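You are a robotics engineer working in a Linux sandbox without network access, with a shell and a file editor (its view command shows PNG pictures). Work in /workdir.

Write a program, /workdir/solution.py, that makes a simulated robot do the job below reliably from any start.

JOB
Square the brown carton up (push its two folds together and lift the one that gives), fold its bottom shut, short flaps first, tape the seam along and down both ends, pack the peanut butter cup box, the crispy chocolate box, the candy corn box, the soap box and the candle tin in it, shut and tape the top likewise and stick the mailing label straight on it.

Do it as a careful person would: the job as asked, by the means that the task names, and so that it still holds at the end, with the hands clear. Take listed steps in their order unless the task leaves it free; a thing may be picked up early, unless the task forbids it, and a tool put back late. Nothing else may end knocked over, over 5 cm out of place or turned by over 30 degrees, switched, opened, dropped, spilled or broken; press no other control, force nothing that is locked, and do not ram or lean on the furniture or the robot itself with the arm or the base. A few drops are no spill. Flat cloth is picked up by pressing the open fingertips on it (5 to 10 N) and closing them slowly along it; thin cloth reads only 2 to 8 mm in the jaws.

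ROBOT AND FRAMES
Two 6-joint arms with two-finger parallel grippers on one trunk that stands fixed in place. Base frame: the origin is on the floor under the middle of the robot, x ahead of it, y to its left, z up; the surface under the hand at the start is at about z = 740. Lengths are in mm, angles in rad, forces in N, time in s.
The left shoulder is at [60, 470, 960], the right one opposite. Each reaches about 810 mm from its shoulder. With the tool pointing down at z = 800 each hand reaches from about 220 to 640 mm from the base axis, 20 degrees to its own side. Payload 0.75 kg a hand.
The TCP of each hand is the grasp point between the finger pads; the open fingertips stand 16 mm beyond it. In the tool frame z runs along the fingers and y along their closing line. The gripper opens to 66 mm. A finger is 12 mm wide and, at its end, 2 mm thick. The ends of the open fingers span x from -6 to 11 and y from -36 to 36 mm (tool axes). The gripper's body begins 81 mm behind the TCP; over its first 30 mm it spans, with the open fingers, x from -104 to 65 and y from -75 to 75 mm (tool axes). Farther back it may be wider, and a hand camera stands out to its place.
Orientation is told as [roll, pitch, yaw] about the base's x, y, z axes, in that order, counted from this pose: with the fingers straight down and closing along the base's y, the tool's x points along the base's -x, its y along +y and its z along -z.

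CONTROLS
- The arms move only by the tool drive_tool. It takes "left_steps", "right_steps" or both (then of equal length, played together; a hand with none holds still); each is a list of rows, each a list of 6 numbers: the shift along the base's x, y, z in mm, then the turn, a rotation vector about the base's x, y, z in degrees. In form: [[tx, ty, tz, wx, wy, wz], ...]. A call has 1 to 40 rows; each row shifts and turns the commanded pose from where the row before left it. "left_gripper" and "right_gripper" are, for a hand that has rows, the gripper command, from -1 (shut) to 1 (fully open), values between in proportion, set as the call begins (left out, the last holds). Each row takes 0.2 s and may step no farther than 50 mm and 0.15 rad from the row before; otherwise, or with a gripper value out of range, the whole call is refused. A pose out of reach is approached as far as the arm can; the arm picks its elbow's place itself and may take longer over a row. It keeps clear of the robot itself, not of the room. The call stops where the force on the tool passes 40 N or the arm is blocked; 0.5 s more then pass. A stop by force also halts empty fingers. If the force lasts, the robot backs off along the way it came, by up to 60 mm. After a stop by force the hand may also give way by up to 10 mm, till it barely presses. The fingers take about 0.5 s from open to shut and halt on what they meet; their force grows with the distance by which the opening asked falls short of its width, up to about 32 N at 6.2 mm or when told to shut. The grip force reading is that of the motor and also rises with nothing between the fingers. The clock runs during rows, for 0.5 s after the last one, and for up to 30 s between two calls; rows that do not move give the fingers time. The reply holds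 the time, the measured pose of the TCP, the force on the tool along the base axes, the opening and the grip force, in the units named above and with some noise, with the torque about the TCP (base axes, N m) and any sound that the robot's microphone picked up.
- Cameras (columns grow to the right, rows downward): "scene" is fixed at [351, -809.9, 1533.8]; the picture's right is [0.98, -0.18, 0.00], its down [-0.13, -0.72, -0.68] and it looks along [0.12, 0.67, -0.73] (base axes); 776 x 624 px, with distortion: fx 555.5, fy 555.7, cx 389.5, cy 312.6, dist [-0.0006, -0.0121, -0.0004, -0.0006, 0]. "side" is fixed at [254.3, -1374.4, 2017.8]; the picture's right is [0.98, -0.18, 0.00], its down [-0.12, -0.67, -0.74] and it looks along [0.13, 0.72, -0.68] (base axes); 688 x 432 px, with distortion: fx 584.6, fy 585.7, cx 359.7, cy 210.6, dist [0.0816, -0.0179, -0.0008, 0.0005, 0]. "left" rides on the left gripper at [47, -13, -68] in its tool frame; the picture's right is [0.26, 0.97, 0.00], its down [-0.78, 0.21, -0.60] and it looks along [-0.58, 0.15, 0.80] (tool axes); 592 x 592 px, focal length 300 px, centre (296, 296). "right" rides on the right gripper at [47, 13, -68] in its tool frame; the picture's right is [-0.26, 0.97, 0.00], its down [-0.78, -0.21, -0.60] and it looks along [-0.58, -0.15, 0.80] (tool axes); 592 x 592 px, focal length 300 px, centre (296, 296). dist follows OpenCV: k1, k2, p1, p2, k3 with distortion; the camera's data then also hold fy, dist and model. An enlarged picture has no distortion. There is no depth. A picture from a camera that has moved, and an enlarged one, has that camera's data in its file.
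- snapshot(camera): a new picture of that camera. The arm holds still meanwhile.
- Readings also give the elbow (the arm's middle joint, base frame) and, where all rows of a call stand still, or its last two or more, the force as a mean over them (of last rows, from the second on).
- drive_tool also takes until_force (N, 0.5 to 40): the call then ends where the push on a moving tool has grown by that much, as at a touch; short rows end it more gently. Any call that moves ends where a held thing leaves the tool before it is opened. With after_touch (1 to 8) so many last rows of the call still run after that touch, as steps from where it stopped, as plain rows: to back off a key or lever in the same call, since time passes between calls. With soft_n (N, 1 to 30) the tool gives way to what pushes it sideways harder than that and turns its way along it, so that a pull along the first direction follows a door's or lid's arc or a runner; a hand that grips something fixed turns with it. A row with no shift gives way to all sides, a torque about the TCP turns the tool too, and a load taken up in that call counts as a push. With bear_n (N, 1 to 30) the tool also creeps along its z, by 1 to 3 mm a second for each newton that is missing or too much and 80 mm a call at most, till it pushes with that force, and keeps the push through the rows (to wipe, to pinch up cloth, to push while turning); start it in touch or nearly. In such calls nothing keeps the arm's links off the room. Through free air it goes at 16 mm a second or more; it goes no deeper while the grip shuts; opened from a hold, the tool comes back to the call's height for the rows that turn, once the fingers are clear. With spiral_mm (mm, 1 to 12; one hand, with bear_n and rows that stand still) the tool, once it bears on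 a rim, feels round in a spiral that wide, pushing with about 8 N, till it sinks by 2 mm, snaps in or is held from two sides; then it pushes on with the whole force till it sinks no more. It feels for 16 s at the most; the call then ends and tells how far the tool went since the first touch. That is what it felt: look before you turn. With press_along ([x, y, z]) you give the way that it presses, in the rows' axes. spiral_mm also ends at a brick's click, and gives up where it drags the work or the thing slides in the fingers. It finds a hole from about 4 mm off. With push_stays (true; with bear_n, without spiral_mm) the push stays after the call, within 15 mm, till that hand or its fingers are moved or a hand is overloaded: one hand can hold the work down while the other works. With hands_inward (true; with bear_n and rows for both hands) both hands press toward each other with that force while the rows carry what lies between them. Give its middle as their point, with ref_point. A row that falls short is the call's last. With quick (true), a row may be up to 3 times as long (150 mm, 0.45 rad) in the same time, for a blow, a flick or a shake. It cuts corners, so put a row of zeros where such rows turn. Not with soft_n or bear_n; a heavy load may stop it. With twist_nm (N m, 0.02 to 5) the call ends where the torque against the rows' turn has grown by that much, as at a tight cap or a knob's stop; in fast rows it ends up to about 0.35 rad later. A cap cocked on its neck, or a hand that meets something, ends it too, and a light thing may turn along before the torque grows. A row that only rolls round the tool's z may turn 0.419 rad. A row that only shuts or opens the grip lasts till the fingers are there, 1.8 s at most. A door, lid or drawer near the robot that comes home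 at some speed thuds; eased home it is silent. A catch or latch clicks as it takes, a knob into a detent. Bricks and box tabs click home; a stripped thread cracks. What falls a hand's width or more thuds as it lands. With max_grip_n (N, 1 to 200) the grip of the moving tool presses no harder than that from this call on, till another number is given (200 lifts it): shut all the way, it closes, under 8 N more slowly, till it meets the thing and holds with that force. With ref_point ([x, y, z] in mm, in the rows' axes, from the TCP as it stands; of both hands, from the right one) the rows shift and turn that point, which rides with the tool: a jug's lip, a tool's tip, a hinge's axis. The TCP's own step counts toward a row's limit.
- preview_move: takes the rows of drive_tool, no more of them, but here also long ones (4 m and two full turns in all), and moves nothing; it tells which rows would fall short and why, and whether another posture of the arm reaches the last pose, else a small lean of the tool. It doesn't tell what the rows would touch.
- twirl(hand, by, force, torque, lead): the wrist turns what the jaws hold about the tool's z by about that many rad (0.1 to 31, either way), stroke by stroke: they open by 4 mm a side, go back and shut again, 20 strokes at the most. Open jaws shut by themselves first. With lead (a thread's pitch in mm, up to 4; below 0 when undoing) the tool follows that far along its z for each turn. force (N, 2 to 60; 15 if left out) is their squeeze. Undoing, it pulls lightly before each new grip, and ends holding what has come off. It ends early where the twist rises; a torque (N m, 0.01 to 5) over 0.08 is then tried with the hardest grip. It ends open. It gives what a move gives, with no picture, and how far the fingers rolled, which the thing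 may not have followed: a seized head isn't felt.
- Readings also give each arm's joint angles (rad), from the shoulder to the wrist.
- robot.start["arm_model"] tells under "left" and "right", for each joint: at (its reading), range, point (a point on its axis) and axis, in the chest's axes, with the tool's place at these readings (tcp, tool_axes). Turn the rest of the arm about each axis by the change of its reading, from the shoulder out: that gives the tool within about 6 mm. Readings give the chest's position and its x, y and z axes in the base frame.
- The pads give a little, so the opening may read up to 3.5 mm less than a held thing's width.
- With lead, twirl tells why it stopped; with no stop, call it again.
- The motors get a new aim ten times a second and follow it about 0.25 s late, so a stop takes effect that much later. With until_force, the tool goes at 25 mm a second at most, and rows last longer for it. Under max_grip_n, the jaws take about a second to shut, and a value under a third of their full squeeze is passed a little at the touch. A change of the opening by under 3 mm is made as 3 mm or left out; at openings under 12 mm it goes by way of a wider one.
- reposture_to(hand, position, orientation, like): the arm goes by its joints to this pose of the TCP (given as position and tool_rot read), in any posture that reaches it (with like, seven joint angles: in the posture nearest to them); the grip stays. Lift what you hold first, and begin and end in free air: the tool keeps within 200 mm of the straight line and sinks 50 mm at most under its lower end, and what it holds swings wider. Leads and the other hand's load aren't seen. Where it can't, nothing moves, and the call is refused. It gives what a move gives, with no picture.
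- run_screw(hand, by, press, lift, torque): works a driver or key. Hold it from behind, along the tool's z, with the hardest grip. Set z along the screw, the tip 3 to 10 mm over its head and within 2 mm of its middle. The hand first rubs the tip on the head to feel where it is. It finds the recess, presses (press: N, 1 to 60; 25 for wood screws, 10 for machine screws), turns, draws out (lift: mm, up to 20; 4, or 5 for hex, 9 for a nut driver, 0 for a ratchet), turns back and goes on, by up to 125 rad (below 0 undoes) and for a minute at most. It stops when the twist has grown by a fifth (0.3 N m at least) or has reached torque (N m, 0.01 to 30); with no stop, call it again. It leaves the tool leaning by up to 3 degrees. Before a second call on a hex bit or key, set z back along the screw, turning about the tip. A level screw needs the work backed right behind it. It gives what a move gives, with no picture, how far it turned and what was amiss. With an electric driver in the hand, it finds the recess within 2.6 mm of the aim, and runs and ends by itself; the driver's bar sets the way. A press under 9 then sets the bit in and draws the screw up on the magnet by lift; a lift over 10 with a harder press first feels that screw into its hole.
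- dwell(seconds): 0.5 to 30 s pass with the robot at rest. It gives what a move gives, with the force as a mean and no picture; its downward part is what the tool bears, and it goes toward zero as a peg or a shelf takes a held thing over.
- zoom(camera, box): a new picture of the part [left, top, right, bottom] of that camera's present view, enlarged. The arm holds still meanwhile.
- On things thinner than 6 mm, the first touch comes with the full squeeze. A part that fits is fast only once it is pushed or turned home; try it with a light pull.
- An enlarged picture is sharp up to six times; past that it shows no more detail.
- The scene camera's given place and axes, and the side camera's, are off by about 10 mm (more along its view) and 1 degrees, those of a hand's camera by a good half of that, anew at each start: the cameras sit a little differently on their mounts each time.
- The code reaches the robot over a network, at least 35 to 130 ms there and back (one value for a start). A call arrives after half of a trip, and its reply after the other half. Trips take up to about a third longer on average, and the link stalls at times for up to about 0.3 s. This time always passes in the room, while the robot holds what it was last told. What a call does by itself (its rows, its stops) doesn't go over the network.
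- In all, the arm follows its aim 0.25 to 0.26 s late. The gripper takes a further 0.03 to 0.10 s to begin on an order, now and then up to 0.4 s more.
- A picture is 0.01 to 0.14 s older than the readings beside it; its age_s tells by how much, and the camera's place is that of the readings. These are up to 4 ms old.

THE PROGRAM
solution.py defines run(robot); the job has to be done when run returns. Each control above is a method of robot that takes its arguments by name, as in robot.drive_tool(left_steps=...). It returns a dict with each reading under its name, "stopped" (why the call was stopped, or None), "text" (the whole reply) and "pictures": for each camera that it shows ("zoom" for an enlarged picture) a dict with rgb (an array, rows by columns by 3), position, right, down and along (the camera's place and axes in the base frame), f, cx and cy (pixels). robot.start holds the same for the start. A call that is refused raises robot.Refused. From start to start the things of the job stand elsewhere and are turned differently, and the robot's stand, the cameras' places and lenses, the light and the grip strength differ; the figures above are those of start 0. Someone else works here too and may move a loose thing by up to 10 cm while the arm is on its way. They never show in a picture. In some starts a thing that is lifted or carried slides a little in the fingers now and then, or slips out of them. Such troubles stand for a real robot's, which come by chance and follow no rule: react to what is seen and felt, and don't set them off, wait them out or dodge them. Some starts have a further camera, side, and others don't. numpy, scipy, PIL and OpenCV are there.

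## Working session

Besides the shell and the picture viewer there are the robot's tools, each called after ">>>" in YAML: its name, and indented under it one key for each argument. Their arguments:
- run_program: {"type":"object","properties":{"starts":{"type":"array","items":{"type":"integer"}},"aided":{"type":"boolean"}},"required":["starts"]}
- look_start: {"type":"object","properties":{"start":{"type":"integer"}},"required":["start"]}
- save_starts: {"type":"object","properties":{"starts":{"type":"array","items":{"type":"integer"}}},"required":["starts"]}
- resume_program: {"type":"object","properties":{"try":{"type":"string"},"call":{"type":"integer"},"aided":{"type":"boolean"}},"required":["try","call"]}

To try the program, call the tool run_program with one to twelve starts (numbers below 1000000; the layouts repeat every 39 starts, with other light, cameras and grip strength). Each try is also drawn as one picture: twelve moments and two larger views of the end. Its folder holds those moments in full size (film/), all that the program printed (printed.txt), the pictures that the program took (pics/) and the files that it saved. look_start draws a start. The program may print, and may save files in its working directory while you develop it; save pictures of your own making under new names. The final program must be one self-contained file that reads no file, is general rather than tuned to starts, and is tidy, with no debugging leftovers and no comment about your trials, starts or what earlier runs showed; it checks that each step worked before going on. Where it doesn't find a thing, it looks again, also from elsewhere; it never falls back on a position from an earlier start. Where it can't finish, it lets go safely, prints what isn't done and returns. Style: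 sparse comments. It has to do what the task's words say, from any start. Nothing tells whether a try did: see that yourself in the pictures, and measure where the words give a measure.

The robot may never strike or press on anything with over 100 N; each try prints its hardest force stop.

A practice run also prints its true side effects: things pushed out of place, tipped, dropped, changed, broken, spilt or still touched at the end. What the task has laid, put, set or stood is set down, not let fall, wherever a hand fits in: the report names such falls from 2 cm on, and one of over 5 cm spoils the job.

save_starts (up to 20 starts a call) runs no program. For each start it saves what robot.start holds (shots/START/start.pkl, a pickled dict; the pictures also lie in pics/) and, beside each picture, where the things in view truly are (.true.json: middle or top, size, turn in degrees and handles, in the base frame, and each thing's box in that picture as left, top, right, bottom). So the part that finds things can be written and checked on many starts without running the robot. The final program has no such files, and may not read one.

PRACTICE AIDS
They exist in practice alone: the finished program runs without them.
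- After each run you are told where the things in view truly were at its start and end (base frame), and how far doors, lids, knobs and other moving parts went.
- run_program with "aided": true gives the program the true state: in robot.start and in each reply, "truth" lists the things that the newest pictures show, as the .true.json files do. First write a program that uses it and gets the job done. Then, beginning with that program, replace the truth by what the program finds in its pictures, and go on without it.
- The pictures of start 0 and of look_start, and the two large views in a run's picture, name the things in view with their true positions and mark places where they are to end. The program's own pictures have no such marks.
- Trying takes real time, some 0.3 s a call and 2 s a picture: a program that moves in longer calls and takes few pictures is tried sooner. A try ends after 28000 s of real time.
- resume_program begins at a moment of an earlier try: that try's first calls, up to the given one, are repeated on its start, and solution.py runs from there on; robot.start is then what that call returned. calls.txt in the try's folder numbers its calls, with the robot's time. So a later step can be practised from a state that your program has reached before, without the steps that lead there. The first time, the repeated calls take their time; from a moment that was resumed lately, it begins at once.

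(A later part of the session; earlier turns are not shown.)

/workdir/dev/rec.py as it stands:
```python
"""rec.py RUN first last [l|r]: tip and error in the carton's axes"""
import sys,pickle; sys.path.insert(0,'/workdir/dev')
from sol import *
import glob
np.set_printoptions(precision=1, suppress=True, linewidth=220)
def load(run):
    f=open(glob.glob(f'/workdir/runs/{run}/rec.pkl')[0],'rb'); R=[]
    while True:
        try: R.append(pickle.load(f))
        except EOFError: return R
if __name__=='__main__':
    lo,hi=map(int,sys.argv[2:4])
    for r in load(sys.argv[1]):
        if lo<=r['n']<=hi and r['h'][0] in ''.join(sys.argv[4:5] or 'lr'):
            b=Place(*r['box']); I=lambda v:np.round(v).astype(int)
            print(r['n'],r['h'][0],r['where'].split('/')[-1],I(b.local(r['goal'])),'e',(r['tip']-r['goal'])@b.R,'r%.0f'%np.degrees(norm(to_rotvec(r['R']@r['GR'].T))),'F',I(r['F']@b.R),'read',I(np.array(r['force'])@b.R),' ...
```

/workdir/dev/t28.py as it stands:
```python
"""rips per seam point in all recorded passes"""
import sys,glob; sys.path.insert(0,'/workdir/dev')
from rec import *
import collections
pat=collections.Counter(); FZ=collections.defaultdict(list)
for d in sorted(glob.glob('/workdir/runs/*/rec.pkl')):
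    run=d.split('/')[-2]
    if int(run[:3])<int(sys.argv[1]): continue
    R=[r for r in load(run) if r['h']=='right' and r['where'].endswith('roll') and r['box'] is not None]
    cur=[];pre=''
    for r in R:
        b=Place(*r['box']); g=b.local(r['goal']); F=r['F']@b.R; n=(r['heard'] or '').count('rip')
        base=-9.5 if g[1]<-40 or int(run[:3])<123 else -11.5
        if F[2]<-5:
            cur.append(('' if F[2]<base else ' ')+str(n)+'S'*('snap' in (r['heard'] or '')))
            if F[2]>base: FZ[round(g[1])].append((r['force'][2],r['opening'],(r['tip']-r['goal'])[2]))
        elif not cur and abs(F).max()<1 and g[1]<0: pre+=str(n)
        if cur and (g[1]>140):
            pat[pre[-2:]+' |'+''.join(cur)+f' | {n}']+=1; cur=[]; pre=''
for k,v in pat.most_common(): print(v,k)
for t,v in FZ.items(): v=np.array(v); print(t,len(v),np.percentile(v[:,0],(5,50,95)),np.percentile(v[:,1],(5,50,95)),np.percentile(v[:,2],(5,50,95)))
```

>>> run_program:
  starts: [190,193,194,195,196,197,199,200]
  aided: true

```text
start 190: the program ran to its end; ended at 1018 s after 498 calls; force stops 0; side effects: none; picture: runs/123_start190/film.png
truly, at the start (base frame, mm): brown carton middle [364.0, 151.0, 742.0], turned -66.0 degrees; peanut butter cup box middle [626.0, 501.0, 760.0], turned -10.0 degrees; brown carton inside top [323.0, 133.0, 829.0], turned -66.0 degrees; crispy chocolate box middle [611.0, 409.0, 759.0], turned -8.0 degrees; candy corn box middle [493.0, 523.0, 761.0], turned -13.0 degrees; soap box middle [482.0, 431.0, 761.0], turned -10.0 degrees; candle tin middle [397.0, 484.0, 764.0], turned -100.0 degrees; mailing label middle [448.0, -359.0, 821.0], turned -80.0 degrees; brown carton back bottom flap middle [348.0, -43.0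, 752.0], turned to 0.0 degrees (shut 90.0, open 0.0); brown carton front bottom flap middle [278.0, 112.0, 742.0], turned to -0.0 degrees (shut 90.0, open 0.0); brown carton left bottom flap middle [267.0, 146.0, 749.0], turned to 0.0 degrees (shut 90.0, open 0.0); brown carton right bottom flap middle [366.0, -73.0, 745.0], turned to 0.2 degrees (shut 90.0, open 0.0); brown carton back wall middle [433.0, -4.0, 752.0], turned to 178.0 degrees (shut 90.0, open 0.0); brown carton left wall middle [349.0, 183.0, 749.0], turned to 2.0 degrees (shut 90.0, open 0.0); treat board middle [525.0, 472.0, 743.0], turned -100.0 degrees; brown carton right wall middle [448.0, -36.0, 745.0], turned to 2.0 degrees (shut 90.0, open 0.0)
truly, at the end (base frame, mm): brown carton middle [405.0, 84.0, 792.0], turned -27.0 degrees; peanut butter cup box middle [325.0, -12.0, 761.0], turned -25.0 degrees; brown carton inside top [366.0, 7.0, 748.0], turned -27.0 degrees; crispy chocolate box middle [348.0, 59.0, 760.0], turned -26.0 degrees; candy corn box middle [352.0, 56.0, 788.0], turned -27.0 degrees; soap box middle [299.0, 7.0, 792.0], turned -26.0 degrees; candle tin middle [359.0, -27.0, 791.0], turned -130.0 degrees; mailing label middle [355.0, -31.0, 845.0], turned 63.0 degrees; brown carton back top flap middle [352.0, -35.0, 843.0], turned to 90.1 degrees (shut 90.0, open 0.0); brown carton left top flap middle [299.0, 42.0, 839.0], turned to 89.9 degrees (shut 90.0, open 0.0); brown carton front top flap middle [385.0, 46.0, 843.0], turned to 90.2 degrees (shut 90.0, open 0.0); brown carton back wall middle [332.0, -73.0, 792.0], turned to 92.2 degrees (shut 90.0, open 0.0); brown carton right top flap middle [438.0, -31.0, 836.0], turned to 93.8 degrees (shut 90.0, open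 0.0); brown carton left wall middle [260.0, 60.0, 792.0], turned to 87.8 degrees (shut 90.0, open 0.0); black tape gun middle [427.0, -220.0, 775.0], turned 10.0 degrees; brown carton right wall middle [477.0, -49.0, 792.0], turned to 87.8 degrees (shut 90.0, open 0.0)
truly, parts that move: brown carton back bottom flap turns from 90 (shut) to 0 (open) degrees: 0 at the start, -0.4 to 90.4 on the way, 90 at the end; brown carton front bottom flap turns from 90 (shut) to 0 (open) degrees: -0 at the start, -0 to 90.4 on the way, 90 at the end; brown carton left bottom flap turns from 90 (shut) to 0 (open) degrees: 0 at the start, -0.6 to 154.7 on the way, 89.7 at the end; brown carton right bottom flap turns from 90 (shut) to 0 (open) degrees: 0.2 at the start, -0.2 to 154.9 on the way, 89.7 at the end; brown carton back wall turns from 90 (shut) to 0 (open) degrees: 178 at the start, 45 to 178 on the way, 92.2 at the end; brown carton left wall turns from 90 (shut) to 0 (open) degrees: 2 at the start, 2 to 135 on the way, 87.8 at the end; brown carton right wall turns from 90 (shut) to 0 (open) degrees: 2 at the start, 2 to 135 on the way, 87.8 at the end; brown carton left top flap turns from 90 (shut) to 0 (open) degrees: 0 at the start, 0 to 102.3 on the way, 89.9 at the end
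The label is 0.1 degrees off straight.

start 193: the program ran to its end; ended at 1032 s after 503 calls; force stops 0; side effects: none; picture: runs/123_start193/film.png
truly, at the start (base frame, mm): brown carton middle [389.0, 125.0, 742.0], turned -90.0 degrees; peanut butter cup box middle [607.0, 482.0, 760.0], turned -5.0 degrees; brown carton inside top [344.0, 125.0, 828.0], turned -90.0 degrees; crispy chocolate box middle [600.0, 389.0, 759.0], turned -3.0 degrees; candy corn box middle [473.0, 493.0, 761.0], turned -8.0 degrees; soap box middle [470.0, 400.0, 761.0], turned -5.0 degrees; candle tin middle [381.0, 446.0, 764.0], turned -95.0 degrees; mailing label middle [414.0, -419.0, 821.0], turned -90.0 degrees; brown carton back wall middle [389.0, -45.0, 752.0], turned to 178.0 degrees (shut 90.0, open 0.0); brown carton back bottom flap middle [295.0, -45.0, 752.0], turned to 0.0 degrees (shut 90.0, open 0.0); brown carton back top flap middle [483.0, -45.0, 752.0], turned to 0.0 degrees (shut 90.0, open 0.0); brown carton front bottom flap middle [295.0, 125.0, 742.0], turned to 0.0 degrees (shut 90.0, open 0.0); brown carton left wall middle [389.0, 160.0, 749.0], turned to 2.0 degrees (shut 90.0, open 0.0); brown carton left bottom flap middle [299.0, 160.0, 749.0], turned to 0.0 degrees (shut 90.0, open 0.0); brown carton front top flap middle [483.0, 125.0, 742.0], turned to 0.0 degrees (shut 90.0, open 0.0); brown carton left top flap middle [479.0, 160.0, 749.0], turned to 0.0 degrees (shut 90.0, open 0.0)
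truly, at the end (base frame, mm): brown carton middle [426.0, 63.0, 792.0], turned -30.0 degrees; peanut butter cup box middle [343.0, -32.0, 761.0], turned -27.0 degrees; crispy chocolate box middle [368.0, 40.0, 760.0], turned -28.0 degrees; candy corn box middle [369.0, 40.0, 788.0], turned -30.0 degrees; soap box middle [316.0, -10.0, 792.0], turned -31.0 degrees; candle tin middle [376.0, -46.0, 791.0], turned -119.0 degrees; mailing label middle [371.0, -52.0, 845.0], turned 61.0 degrees; brown carton back top flap middle [367.0, -54.0, 843.0], turned to 90.2 degrees (shut 90.0, open 0.0); brown carton left top flap middle [318.0, 26.0, 839.0], turned to 89.9 degrees (shut 90.0, open 0.0); brown carton front top flap middle [405.0, 25.0, 843.0], turned to 90.2 degrees (shut 90.0, open 0.0); brown carton back wall middle [346.0, -91.0, 792.0], turned to 92.2 degrees (shut 90.0, open 0.0); brown carton right top flap middle [453.0, -55.0, 837.0], turned to 92.6 degrees (shut 90.0, open 0.0); brown carton left wall middle [280.0, 46.0, 792.0], turned to 87.8 degrees (shut 90.0, open 0.0); black tape gun middle [411.0, -278.0, 775.0], turned -1.0 degrees; brown carton right wall middle [492.0, -75.0, 792.0], turned to 87.8 degrees (shut 90.0, open 0.0); brown carton left bottom flap middle [318.0, 26.0, 745.0], turned to 89.7 degrees (shut 90.0, open 0.0)
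truly, parts that move: brown carton back wall turns from 90 (shut) to 0 (open) degrees: 178 at the start, 45 to 178 on the way, 92.2 at the end; brown carton back bottom flap turns from 90 (shut) to 0 (open) degrees: 0 at the start, 0 to 90.5 on the way, 90 at the end; brown carton back top flap turns from 90 (shut) to 0 (open) degrees: 0 at the start, -0.9 to 90.3 on the way, 90.2 at the end; brown carton front bottom flap turns from 90 (shut) to 0 (open) degrees: 0 at the start, 0 to 90.5 on the way, 90 at the end; brown carton left wall turns from 90 (shut) to 0 (open) degrees: 2 at the start, 2 to 135 on the way, 87.8 at the end; brown carton left bottom flap turns from 90 (shut) to 0 (open) degrees: 0 at the start, -0.4 to 154.5 on the way, 89.7 at the end; brown carton front top flap turns from 90 (shut) to 0 (open) degrees: 0 at the start, 0 to 90.3 on the way, 90.2 at the end; brown carton left top flap turns from 90 (shut) to 0 (open) degrees: 0 at the start, 0 to 103.1 on the way, 89.9 at the end
The label is 0.3 degrees off straight.

start 194: the program ran to its end; ended at 1114 s after 536 calls; force stops 0; side effects: none; picture: runs/123_start194/film.png
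truly, at the start (base frame, mm): brown carton middle [391.0, 34.0, 742.0], turned -75.0 degrees; peanut butter cup box middle [645.0, 378.0, 760.0], turned -16.0 degrees; brown carton inside top [348.0, 22.0, 829.0], turned -75.0 degrees; crispy chocolate box middle [619.0, 288.0, 759.0], turned -14.0 degrees; candy corn box middle [515.0, 414.0, 761.0], turned -19.0 degrees; soap box middle [494.0, 324.0, 761.0], turned -16.0 degrees; candle tin middle [415.0, 385.0, 764.0], turned -106.0 degrees; mailing label middle [472.0, -473.0, 821.0], turned -84.0 degrees; brown carton back bottom flap middle [346.0, -154.0, 752.0], turned to 0.0 degrees (shut 90.0, open 0.0); brown carton front bottom flap middle [301.0, 9.0, 742.0], turned to 0.0 degrees (shut 90.0, open 0.0); brown carton back wall middle [436.0, -129.0, 752.0], turned to 178.0 degrees (shut 90.0, open 0.0); brown carton left bottom flap middle [295.0, 44.0, 749.0], turned to 0.0 degrees (shut 90.0, open 0.0); brown carton left wall middle [382.0, 68.0, 749.0], turned to 2.0 degrees (shut 90.0, open 0.0); brown carton right bottom flap middle [359.0, -187.0, 745.0], turned to 0.2 degrees (shut 90.0, open 0.0); brown carton back top flap middle [527.0, -104.0, 752.0], turned to 0.0 degrees (shut 90.0, open 0.0); brown carton front top flap middle [481.0, 59.0, 742.0], turned to 0.0 degrees (shut 90.0, open 0.0)
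truly, at the end (base frame, mm): brown carton middle [437.0, 59.0, 792.0], turned -31.0 degrees; peanut butter cup box middle [349.0, -34.0, 761.0], turned -29.0 degrees; brown carton inside top [392.0, -15.0, 748.0], turned -31.0 degrees; crispy chocolate box middle [382.0, 32.0, 760.0], turned -31.0 degrees; candy corn box middle [376.0, 35.0, 788.0], turned -29.0 degrees; soap box middle [323.0, -19.0, 792.0], turned -27.0 degrees; candle tin middle [380.0, -49.0, 791.0], turned -124.0 degrees; mailing label middle [379.0, -54.0, 845.0], turned 59.0 degrees; brown carton left top flap middle [328.0, 25.0, 839.0], turned to 89.9 degrees (shut 90.0, open 0.0); brown carton back top flap middle [375.0, -56.0, 843.0], turned to 90.2 degrees (shut 90.0, open 0.0); brown carton front top flap middle [414.0, 22.0, 843.0], turned to 90.2 degrees (shut 90.0, open 0.0); brown carton back wall middle [352.0, -93.0, 792.0], turned to 92.2 degrees (shut 90.0, open 0.0); brown carton right top flap middle [461.0, -59.0, 837.0], turned to 93.4 degrees (shut 90.0, open 0.0); brown carton left wall middle [290.0, 46.0, 792.0], turned to 87.8 degrees (shut 90.0, open 0.0); brown carton right wall middle [499.0, -80.0, 792.0], turned to 87.8 degrees (shut 90.0, open 0.0); brown carton left bottom flap middle [328.0, 25.0, 745.0], turned to 89.7 degrees (shut 90.0, open 0.0)
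truly, parts that move: brown carton back bottom flap turns from 90 (shut) to 0 (open) degrees: 0 at the start, -0.3 to 90.5 on the way, 90 at the end; brown carton front bottom flap turns from 90 (shut) to 0 (open) degrees: 0 at the start, 0 to 90.5 on the way, 90 at the end; brown carton back wall turns from 90 (shut) to 0 (open) degrees: 178 at the start, 45 to 178 on the way, 92.2 at the end; brown carton left bottom flap turns from 90 (shut) to 0 (open) degrees: 0 at the start, -0.2 to 156.7 on the way, 89.7 at the end; brown carton left wall turns from 90 (shut) to 0 (open) degrees: 2 at the start, 2 to 135 on the way, 87.8 at the end; brown carton right bottom flap turns from 90 (shut) to 0 (open) degrees: 0.2 at the start, -0.3 to 155.6 on the way, 90.2 at the end; brown carton back top flap turns from 90 (shut) to 0 (open) degrees: 0 at the start, -1.4 to 90.3 on the way, 90.2 at the end; brown carton front top flap turns from 90 (shut) to 0 (open) degrees: 0 at the start, -0.1 to 90.3 on the way, 90.2 at the end
Trying to pack the peanut butter cup box: stopped in row 1 (left hand): the held thing left the tool; the commanded pose is now the measured one
The label is 0.0 degrees off straight.

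start 195: the program ran to its end; ended at 1080 s after 557 calls; force stops 0; side effects: none; picture: runs/123_start195/film.png
truly, at the start (base frame, mm): brown carton middle [468.0, 21.0, 742.0], turned -106.0 degrees; peanut butter cup box middle [618.0, 353.0, 760.0], turned -10.0 degrees; brown carton inside top [425.0, 34.0, 828.0], turned -106.0 degrees; crispy chocolate box middle [603.0, 262.0, 759.0], turned -8.0 degrees; candy corn box middle [485.0, 376.0, 761.0], turned -13.0 degrees; soap box middle [474.0, 284.0, 761.0], turned -10.0 degrees; candle tin middle [389.0, 337.0, 764.0], turned -100.0 degrees; mailing label middle [465.0, -544.0, 821.0], turned -96.0 degrees; brown carton back bottom flap middle [330.0, -115.0, 752.0], turned to 0.0 degrees (shut 90.0, open 0.0); brown carton front bottom flap middle [378.0, 48.0, 742.0], turned to 0.0 degrees (shut 90.0, open 0.0); brown carton left bottom flap middle [391.0, 80.0, 749.0], turned to 0.0 degrees (shut 90.0, open 0.0); brown carton back wall middle [420.0, -142.0, 752.0], turned to 178.0 degrees (shut 90.0, open 0.0); brown carton right bottom flap middle [324.0, -150.0, 745.0], turned to -0.0 degrees (shut 90.0, open 0.0); brown carton left wall middle [477.0, 55.0, 749.0], turned to 2.0 degrees (shut 90.0, open 0.0); brown carton back top flap middle [510.0, -168.0, 752.0], turned to 0.0 degrees (shut 90.0, open 0.0); brown carton front top flap middle [558.0, -5.0, 742.0], turned to 0.0 degrees (shut 90.0, open 0.0)
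truly, at the end (base frame, mm): brown carton middle [436.0, 58.0, 792.0], turned -31.0 degrees; peanut butter cup box middle [350.0, -30.0, 761.0], turned -29.0 degrees; brown carton inside top [391.0, -16.0, 748.0], turned -31.0 degrees; crispy chocolate box middle [384.0, 34.0, 760.0], turned -31.0 degrees; candy corn box middle [376.0, 35.0, 788.0], turned -30.0 degrees; soap box middle [322.0, -14.0, 792.0], turned -30.0 degrees; mailing label middle [376.0, -55.0, 845.0], turned 58.0 degrees; brown carton left top flap middle [327.0, 24.0, 839.0], turned to 89.9 degrees (shut 90.0, open 0.0); brown carton back top flap middle [374.0, -57.0, 843.0], turned to 90.2 degrees (shut 90.0, open 0.0); brown carton front top flap middle [414.0, 21.0, 843.0], turned to 90.2 degrees (shut 90.0, open 0.0); brown carton back wall middle [351.0, -94.0, 792.0], turned to 92.2 degrees (shut 90.0, open 0.0); brown carton right top flap middle [460.0, -60.0, 836.0], turned to 94.3 degrees (shut 90.0, open 0.0); brown carton left wall middle [289.0, 45.0, 792.0], turned to 87.8 degrees (shut 90.0, open 0.0); brown carton right wall middle [498.0, -81.0, 792.0], turned to 87.8 degrees (shut 90.0, open 0.0); brown carton left bottom flap middle [327.0, 24.0, 745.0], turned to 89.7 degrees (shut 90.0, open 0.0); brown carton back bottom flap middle [374.0, -57.0, 742.0], turned to 90.0 degrees (shut 90.0, open 0.0)
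truly, parts that move: brown carton back bottom flap turns from 90 (shut) to 0 (open) degrees: 0 at the start, 0 to 90.5 on the way, 90 at the end; brown carton front bottom flap turns from 90 (shut) to 0 (open) degrees: 0 at the start, 0 to 90.5 on the way, 90 at the end; brown carton left bottom flap turns from 90 (shut) to 0 (open) degrees: 0 at the start, -1.3 to 155.6 on the way, 89.7 at the end; brown carton back wall turns from 90 (shut) to 0 (open) degrees: 178 at the start, 45 to 178 on the way, 92.2 at the end; brown carton right bottom flap turns from 90 (shut) to 0 (open) degrees: -0 at the start, -0 to 156 on the way, 90.8 at the end; brown carton left wall turns from 90 (shut) to 0 (open) degrees: 2 at the start, 2 to 135 on the way, 87.8 at the end; brown carton back top flap turns from 90 (shut) to 0 (open) degrees: 0 at the start, -1.2 to 90.3 on the way, 90.2 at the end; brown carton front top flap turns from 90 (shut) to 0 (open) degrees: 0 at the start, -0.1 to 90.3 on the way, 90.2 at the end
The label is 1.6 degrees off straight.

start 196: the program ran to its end; ended at 1160 s after 579 calls; force stops 0; side effects: none; picture: runs/123_start196/film.png
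truly, at the start (base frame, mm): brown carton middle [394.0, 102.0, 742.0], turned -74.0 degrees; peanut butter cup box middle [414.0, 394.0, 760.0], turned -176.0 degrees; brown carton inside top [351.0, 89.0, 828.0], turned -74.0 degrees; crispy chocolate box middle [407.0, 487.0, 759.0], turned -174.0 degrees; candy corn box middle [548.0, 404.0, 761.0], turned -179.0 degrees; soap box middle [536.0, 497.0, 761.0], turned -176.0 degrees; candle tin middle [632.0, 466.0, 764.0], turned 94.0 degrees; mailing label middle [441.0, -427.0, 821.0], turned -91.0 degrees; brown carton back bottom flap middle [352.0, -87.0, 752.0], turned to 0.0 degrees (shut 90.0, open 0.0); brown carton back wall middle [442.0, -61.0, 752.0], turned to 178.0 degrees (shut 90.0, open 0.0); brown carton right bottom flap middle [366.0, -120.0, 745.0], turned to -0.0 degrees (shut 90.0, open 0.0); brown carton front bottom flap middle [304.0, 75.0, 742.0], turned to 0.0 degrees (shut 90.0, open 0.0); brown carton right wall middle [452.0, -95.0, 745.0], turned to 2.0 degrees (shut 90.0, open 0.0); brown carton left bottom flap middle [298.0, 110.0, 749.0], turned to 0.0 degrees (shut 90.0, open 0.0); brown carton left wall middle [384.0, 136.0, 749.0], turned to 2.0 degrees (shut 90.0, open 0.0); brown carton back top flap middle [532.0, -34.0, 752.0], turned to 0.0 degrees (shut 90.0, open 0.0)
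truly, at the end (base frame, mm): brown carton middle [437.0, 59.0, 792.0], turned -30.0 degrees; peanut butter cup box middle [355.0, -39.0, 760.0], turned 152.0 degrees; brown carton inside top [393.0, -16.0, 748.0], turned -30.0 degrees; crispy chocolate box middle [380.0, 34.0, 760.0], turned 150.0 degrees; candy corn box middle [379.0, 38.0, 788.0], turned 150.0 degrees; soap box middle [326.0, -14.0, 791.0], turned 149.0 degrees; candle tin middle [386.0, -46.0, 791.0], turned 64.0 degrees; mailing label middle [378.0, -54.0, 845.0], turned 60.0 degrees; brown carton back top flap middle [377.0, -57.0, 843.0], turned to 90.2 degrees (shut 90.0, open 0.0); brown carton left top flap middle [329.0, 23.0, 839.0], turned to 89.9 degrees (shut 90.0, open 0.0); brown carton front top flap middle [415.0, 21.0, 843.0], turned to 90.2 degrees (shut 90.0, open 0.0); brown carton back wall middle [355.0, -95.0, 792.0], turned to 92.2 degrees (shut 90.0, open 0.0); brown carton right top flap middle [463.0, -59.0, 837.0], turned to 92.9 degrees (shut 90.0, open 0.0); brown carton left wall middle [291.0, 43.0, 792.0], turned to 87.8 degrees (shut 90.0, open 0.0); black tape gun middle [441.0, -286.0, 775.0], turned -2.0 degrees; brown carton right wall middle [501.0, -79.0, 792.0], turned to 87.8 degrees (shut 90.0, open 0.0)
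truly, parts that move: brown carton back bottom flap turns from 90 (shut) to 0 (open) degrees: 0 at the start, 0 to 90.5 on the way, 90 at the end; brown carton back wall turns from 90 (shut) to 0 (open) degrees: 178 at the start, 45 to 178 on the way, 92.2 at the end; brown carton right bottom flap turns from 90 (shut) to 0 (open) degrees: -0 at the start, -0.1 to 155 on the way, 90 at the end; brown carton front bottom flap turns from 90 (shut) to 0 (open) degrees: 0 at the start, 0 to 90.5 on the way, 90 at the end; brown carton right wall turns from 90 (shut) to 0 (open) degrees: 2 at the start, 2 to 135 on the way, 87.8 at the end; brown carton left bottom flap turns from 90 (shut) to 0 (open) degrees: 0 at the start, -0.7 to 154.1 on the way, 89.7 at the end; brown carton left wall turns from 90 (shut) to 0 (open) degrees: 2 at the start, 2 to 135 on the way, 87.8 at the end; brown carton back top flap turns from 90 (shut) to 0 (open) degrees: 0 at the start, 0 to 90.3 on the way, 90.2 at the end
Trying to tape the top: no tape comes off the roll
The label is 0.1 degrees off straight.

start 197: the program ran to its end; ended at 1046 s after 525 calls; force stops 0; side effects: none; picture: runs/123_start197/film.png
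truly, at the start (base frame, mm): brown carton middle [442.0, 1.0, 742.0], turned -102.0 degrees; peanut butter cup box middle [337.0, 436.0, 760.0], turned 96.0 degrees; brown carton inside top [399.0, 10.0, 828.0], turned -102.0 degrees; crispy chocolate box middle [430.0, 445.0, 759.0], turned 98.0 degrees; candy corn box middle [350.0, 302.0, 761.0], turned 93.0 degrees; soap box middle [442.0, 316.0, 761.0], turned 96.0 degrees; candle tin middle [413.0, 219.0, 764.0], turned 6.0 degrees; mailing label middle [490.0, -537.0, 821.0], turned -79.0 degrees; treat board middle [391.0, 346.0, 743.0], turned 6.0 degrees; brown carton front bottom flap middle [351.0, 21.0, 742.0], turned to 0.0 degrees (shut 90.0, open 0.0); brown carton left bottom flap middle [362.0, 54.0, 749.0], turned to 0.0 degrees (shut 90.0, open 0.0); brown carton back bottom flap middle [314.0, -145.0, 752.0], turned to 0.0 degrees (shut 90.0, open 0.0); brown carton right bottom flap middle [311.0, -181.0, 745.0], turned to -0.0 degrees (shut 90.0, open 0.0); brown carton left wall middle [450.0, 35.0, 749.0], turned to 2.0 degrees (shut 90.0, open 0.0); brown carton back wall middle [406.0, -165.0, 752.0], turned to 178.0 degrees (shut 90.0, open 0.0); brown carton left top flap middle [538.0, 16.0, 749.0], turned to 0.0 degrees (shut 90.0, open 0.0)
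truly, at the end (base frame, mm): brown carton middle [439.0, 53.0, 792.0], turned -32.0 degrees; peanut butter cup box middle [347.0, -38.0, 761.0], turned 149.0 degrees; brown carton inside top [393.0, -21.0, 748.0], turned -32.0 degrees; crispy chocolate box middle [377.0, 33.0, 760.0], turned 147.0 degrees; candy corn box middle [379.0, 32.0, 788.0], turned 148.0 degrees; soap box middle [320.0, -13.0, 790.0], turned 148.0 degrees; candle tin middle [377.0, -50.0, 793.0], turned -15.0 degrees; mailing label middle [379.0, -58.0, 845.0], turned 58.0 degrees; brown carton left top flap middle [330.0, 20.0, 839.0], turned to 89.9 degrees (shut 90.0, open 0.0); brown carton back top flap middle [376.0, -61.0, 843.0], turned to 90.2 degrees (shut 90.0, open 0.0); brown carton front top flap middle [416.0, 16.0, 843.0], turned to 90.2 degrees (shut 90.0, open 0.0); brown carton back wall middle [353.0, -98.0, 792.0], turned to 92.2 degrees (shut 90.0, open 0.0); brown carton right top flap middle [462.0, -65.0, 835.0], turned to 94.9 degrees (shut 90.0, open 0.0); brown carton left wall middle [292.0, 41.0, 792.0], turned to 87.8 degrees (shut 90.0, open 0.0); brown carton right wall middle [500.0, -87.0, 792.0], turned to 87.8 degrees (shut 90.0, open 0.0); brown carton left bottom flap middle [330.0, 20.0, 745.0], turned to 89.7 degrees (shut 90.0, open 0.0)
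truly, parts that move: brown carton front bottom flap turns from 90 (shut) to 0 (open) degrees: 0 at the start, 0 to 90.5 on the way, 90 at the end; brown carton left bottom flap turns from 90 (shut) to 0 (open) degrees: 0 at the start, -0.9 to 156.9 on the way, 89.7 at the end; brown carton back bottom flap turns from 90 (shut) to 0 (open) degrees: 0 at the start, 0 to 90.5 on the way, 90 at the end; brown carton right bottom flap turns from 90 (shut) to 0 (open) degrees: -0 at the start, -0.6 to 156.6 on the way, 90.8 at the end; brown carton left wall turns from 90 (shut) to 0 (open) degrees: 2 at the start, 2 to 135 on the way, 87.8 at the end; brown carton back wall turns from 90 (shut) to 0 (open) degrees: 178 at the start, 45 to 178 on the way, 92.2 at the end; brown carton left top flap turns from 90 (shut) to 0 (open) degrees: 0 at the start, -1.1 to 104.1 on the way, 89.9 at the end; brown carton back top flap turns from 90 (shut) to 0 (open) degrees: 0 at the start, -1.3 to 90.4 on the way, 90.2 at the end
The label is 0.3 degrees off straight.

start 199: the program ran to its end; ended at 666 s after 146 calls; force stops 1, the hardest at 43 N; side effects: none; picture: runs/123_start199/film.png
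truly, at the start (base frame, mm): brown carton middle [389.0, 125.0, 742.0], turned -90.0 degrees; peanut butter cup box middle [398.0, 327.0, 760.0], turned 178.0 degrees; brown carton inside top [344.0, 125.0, 828.0], turned -90.0 degrees; crispy chocolate box middle [400.0, 420.0, 759.0], turned -180.0 degrees; candy corn box middle [533.0, 323.0, 761.0], turned 175.0 degrees; soap box middle [530.0, 416.0, 761.0], turned 178.0 degrees; candle tin middle [622.0, 376.0, 764.0], turned 88.0 degrees; mailing label middle [414.0, -419.0, 821.0], turned -90.0 degrees; brown carton back wall middle [389.0, -45.0, 752.0], turned to 178.0 degrees (shut 90.0, open 0.0); brown carton back bottom flap middle [295.0, -45.0, 752.0], turned to 0.0 degrees (shut 90.0, open 0.0); brown carton back top flap middle [483.0, -45.0, 752.0], turned to 0.0 degrees (shut 90.0, open 0.0); brown carton front bottom flap middle [295.0, 125.0, 742.0], turned to 0.0 degrees (shut 90.0, open 0.0); brown carton left wall middle [389.0, 160.0, 749.0], turned to 2.0 degrees (shut 90.0, open 0.0); brown carton left bottom flap middle [299.0, 160.0, 749.0], turned to 0.0 degrees (shut 90.0, open 0.0); treat board middle [494.0, 369.0, 743.0], turned 88.0 degrees; brown carton front top flap middle [483.0, 125.0, 742.0], turned to 0.0 degrees (shut 90.0, open 0.0)
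truly, at the end (base frame, mm): brown carton middle [395.0, 173.0, 760.0], turned -75.0 degrees; peanut butter cup box middle [408.0, 330.0, 760.0], turned 158.0 degrees; brown carton inside top [355.0, 149.0, 846.0], turned -75.0 degrees; crispy chocolate box middle [400.0, 420.0, 759.0], turned -180.0 degrees; candy corn box middle [534.0, 326.0, 761.0], turned 174.0 degrees; soap box middle [530.0, 416.0, 761.0], turned 178.0 degrees; candle tin middle [622.0, 376.0, 764.0], turned 88.0 degrees; mailing label middle [417.0, -426.0, 821.0], turned -89.0 degrees; brown carton left wall middle [386.0, 207.0, 799.0], turned to 19.6 degrees (shut 90.0, open 0.0); brown carton left bottom flap middle [299.0, 184.0, 799.0], turned to -0.2 degrees (shut 90.0, open 0.0); brown carton left top flap middle [473.0, 230.0, 799.0], turned to -0.3 degrees (shut 90.0, open 0.0); brown carton back bottom flap middle [347.0, -13.0, 795.0], turned to 0.9 degrees (shut 90.0, open 0.0); brown carton front bottom flap middle [304.0, 149.0, 761.0], turned to 1.1 degrees (shut 90.0, open 0.0); brown carton back wall middle [437.0, 11.0, 796.0], turned to 160.4 degrees (shut 90.0, open 0.0); brown carton right bottom flap middle [360.0, -46.0, 758.0], turned to 0.1 degrees (shut 90.0, open 0.0); black tape gun middle [407.0, -283.0, 775.0], turned 1.0 degrees
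truly, parts that move: brown carton back wall turns from 90 (shut) to 0 (open) degrees: 178 at the start, 109.5 to 178 on the way, 160.4 at the end; brown carton back bottom flap turns from 90 (shut) to 0 (open) degrees: 0 at the start, -0.2 to 1.2 on the way, 0.9 at the end; brown carton back top flap turns from 90 (shut) to 0 (open) degrees: 0 at the start, 0 to 0 on the way, 0 at the end; brown carton front bottom flap turns from 90 (shut) to 0 (open) degrees: 0 at the start, 0 to 1.2 on the way, 1.1 at the end; brown carton left wall turns from 90 (shut) to 0 (open) degrees: 2 at the start, 2 to 70.5 on the way, 19.6 at the end; brown carton left bottom flap turns from 90 (shut) to 0 (open) degrees: 0 at the start, -0.2 to 0.1 on the way, -0.2 at the end; brown carton front top flap turns from 90 (shut) to 0 (open) degrees: 0 at the start, 0 to 1.2 on the way, 1.2 at the end; brown carton left top flap turns from 90 (shut) to 0 (open) degrees: 0 at the start, -0.3 to 0.5 on the way, -0.3 at the end
Trying to square the carton up: stopped in row 3 (left hand): the force on the tool passed its limit at 43 N (the readings are from after the stop); the commanded pose is now the measured one

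start 200: the program ran to its end; ended at 1007 s after 503 calls; force stops 0; side effects: none; picture: runs/123_start200/film.png
truly, at the start (base frame, mm): brown carton middle [373.0, 165.0, 742.0], turned -75.0 degrees; peanut butter cup box middle [529.0, 491.0, 760.0], turned -11.0 degrees; brown carton inside top [330.0, 154.0, 828.0], turned -75.0 degrees; crispy chocolate box middle [511.0, 400.0, 759.0], turned -9.0 degrees; candy corn box middle [396.0, 517.0, 761.0], turned -14.0 degrees; soap box middle [383.0, 425.0, 761.0], turned -11.0 degrees; candle tin middle [299.0, 481.0, 764.0], turned -101.0 degrees; mailing label middle [414.0, -385.0, 821.0], turned -93.0 degrees; brown carton back bottom flap middle [326.0, -23.0, 752.0], turned to 0.0 degrees (shut 90.0, open 0.0); brown carton front bottom flap middle [282.0, 141.0, 742.0], turned to 0.0 degrees (shut 90.0, open 0.0); brown carton left bottom flap middle [277.0, 176.0, 749.0], turned to 0.0 degrees (shut 90.0, open 0.0); brown carton back wall middle [416.0, 1.0, 752.0], turned to 178.0 degrees (shut 90.0, open 0.0); brown carton left wall middle [364.0, 199.0, 749.0], turned to 2.0 degrees (shut 90.0, open 0.0); treat board middle [427.0, 465.0, 743.0], turned -101.0 degrees; brown carton back top flap middle [507.0, 25.0, 752.0], turned to 0.0 degrees (shut 90.0, open 0.0); brown carton front top flap middle [463.0, 189.0, 742.0], turned to 0.0 degrees (shut 90.0, open 0.0)
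truly, at the end (base frame, mm): brown carton middle [421.0, 64.0, 792.0], turned -30.0 degrees; peanut butter cup box middle [333.0, -25.0, 761.0], turned -29.0 degrees; brown carton inside top [378.0, -11.0, 748.0], turned -30.0 degrees; crispy chocolate box middle [372.0, 35.0, 760.0], turned -30.0 degrees; candy corn box middle [370.0, 38.0, 788.0], turned -31.0 degrees; soap box middle [305.0, -9.0, 790.0], turned -30.0 degrees; candle tin middle [365.0, -38.0, 793.0], turned -134.0 degrees; mailing label middle [367.0, -53.0, 845.0], turned 60.0 degrees; brown carton left top flap middle [313.0, 29.0, 839.0], turned to 89.9 degrees (shut 90.0, open 0.0); brown carton back top flap middle [361.0, -52.0, 843.0], turned to 90.2 degrees (shut 90.0, open 0.0); brown carton front top flap middle [400.0, 27.0, 843.0], turned to 90.1 degrees (shut 90.0, open 0.0); brown carton back wall middle [339.0, -89.0, 792.0], turned to 92.2 degrees (shut 90.0, open 0.0); brown carton right top flap middle [448.0, -54.0, 836.0], turned to 94.8 degrees (shut 90.0, open 0.0); brown carton left wall middle [275.0, 49.0, 792.0], turned to 87.8 degrees (shut 90.0, open 0.0); black tape gun middle [417.0, -244.0, 775.0], turned -3.0 degrees; brown carton right wall middle [485.0, -74.0, 792.0], turned to 87.8 degrees (shut 90.0, open 0.0)
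truly, parts that move: brown carton back bottom flap turns from 90 (shut) to 0 (open) degrees: 0 at the start, 0 to 90.5 on the way, 90 at the end; brown carton front bottom flap turns from 90 (shut) to 0 (open) degrees: 0 at the start, 0 to 90.5 on the way, 90 at the end; brown carton left bottom flap turns from 90 (shut) to 0 (open) degrees: 0 at the start, -0.6 to 156.6 on the way, 89.7 at the end; brown carton back wall turns from 90 (shut) to 0 (open) degrees: 178 at the start, 45 to 178 on the way, 92.2 at the end; brown carton left wall turns from 90 (shut) to 0 (open) degrees: 2 at the start, 2 to 135 on the way, 87.8 at the end; brown carton back top flap turns from 90 (shut) to 0 (open) degrees: 0 at the start, -1.9 to 90.3 on the way, 90.2 at the end; brown carton front top flap turns from 90 (shut) to 0 (open) degrees: 0 at the start, 0 to 90.3 on the way, 90.1 at the end; brown carton left top flap turns from 90 (shut) to 0 (open) degrees: 0 at the start, -0.5 to 101 on the way, 89.9 at the end
The label is 0.3 degrees off straight.
```

```bash
cd /workdir
./lg 123_start199 | head -50; ./py dev/t28.py 123; ls runs/123_start199/film
```

```text
-- find the things @0 t=0
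  frame (-0.2, 1.8) turned 0.6 edge (200.0, 0.0) turned 0.4
-- square the carton up @27 t=56
  [37] flat [353.5  44.1  12.1] d[ 6.5 -1.1] -0 sl2  s0.39
  STOP 60 square_up/push_folds stopped in row 3 (left hand): the force on the tool passed its limit at 43 N
  PRINT stopped in row 3 (left hand): the force on the tool passed its limit at 43 N
  unseen s0.15
  unseen s0.24
  unseen s0.23
  unseen s0.25
  unseen s0.24
  unseen s0.22
END ['square the carton up', 'stand it bottom up', "fold the bottom's short flaps", "fold the bottom's long flaps", 'tape the bottom', 'lay the carton on its side', 'stand it upright', 'pack the peanut butter cup box', 'pack the c
2 00 | 1 1 1 2 2 101 1 2 | 0
2 00 | 1 1 1 2 100 200 100 200 | 0
1 00 | 1 1 1 2 11 2 1 2 | 0
1 00 | 1 1 1 2 101 101 1 2 | 0
1 00 | 1 1 1 2 100 101 100 200 | 0
1 00 | 1 1 1 2 100 100 100 200 | 0
1 00 | 1 1 1 2 2 101 1 101 | 0
1 00 | 1 1 1 2 2 100 100 200 | 0
1 00 | 000 000 000 1 1 1 2 100 200 100 200 | 0
1 00 | 1 1 1 2 11 101 1 2 | 0
1 00 | 1 1 1 2 11 100 100 200 | 0
1 00 | 1 1 1 2 2 11 1 2 | 0
-106 15 [5.7 8.  9.3] [21.7 21.8 22. ] [-1.2  0.   2.3]
-83 15 [6.8 7.4 8.8] [21.7 21.8 22. ] [-1.6  0.1  1.9]
-55 15 [5.4 6.9 8. ] [21.7 21.8 22. ] [-1.2 -0.2  2. ]
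-20 14 [ 7.   8.8 10. ] [21.7 21.9 22.1] [-1.5 -0.5  1.2]
15 14 [3.1 5.2 8.8] [21.7 21.9 22.4] [-2.8 -0.5  1.5]
50 14 [2.7 3.7 5. ] [21.7 21.9 23. ] [-2.2 -1.2 -0.3]
80 14 [3.4 4.  6. ] [21.9 22.1 23.6] [-3.3 -1.2  2.3]
114 14 [2.5 4.3 5.7] [22.  22.3 23.6] [-4.6 -1.7  1.7]
00_0s.png
01_18s.png
02_69s.png
03_80s.png
04_99s.png
05_120s.png
06_216s.png
07_312s.png
08_409s.png
09_473s.png
10_570s.png
11_666s.png
```

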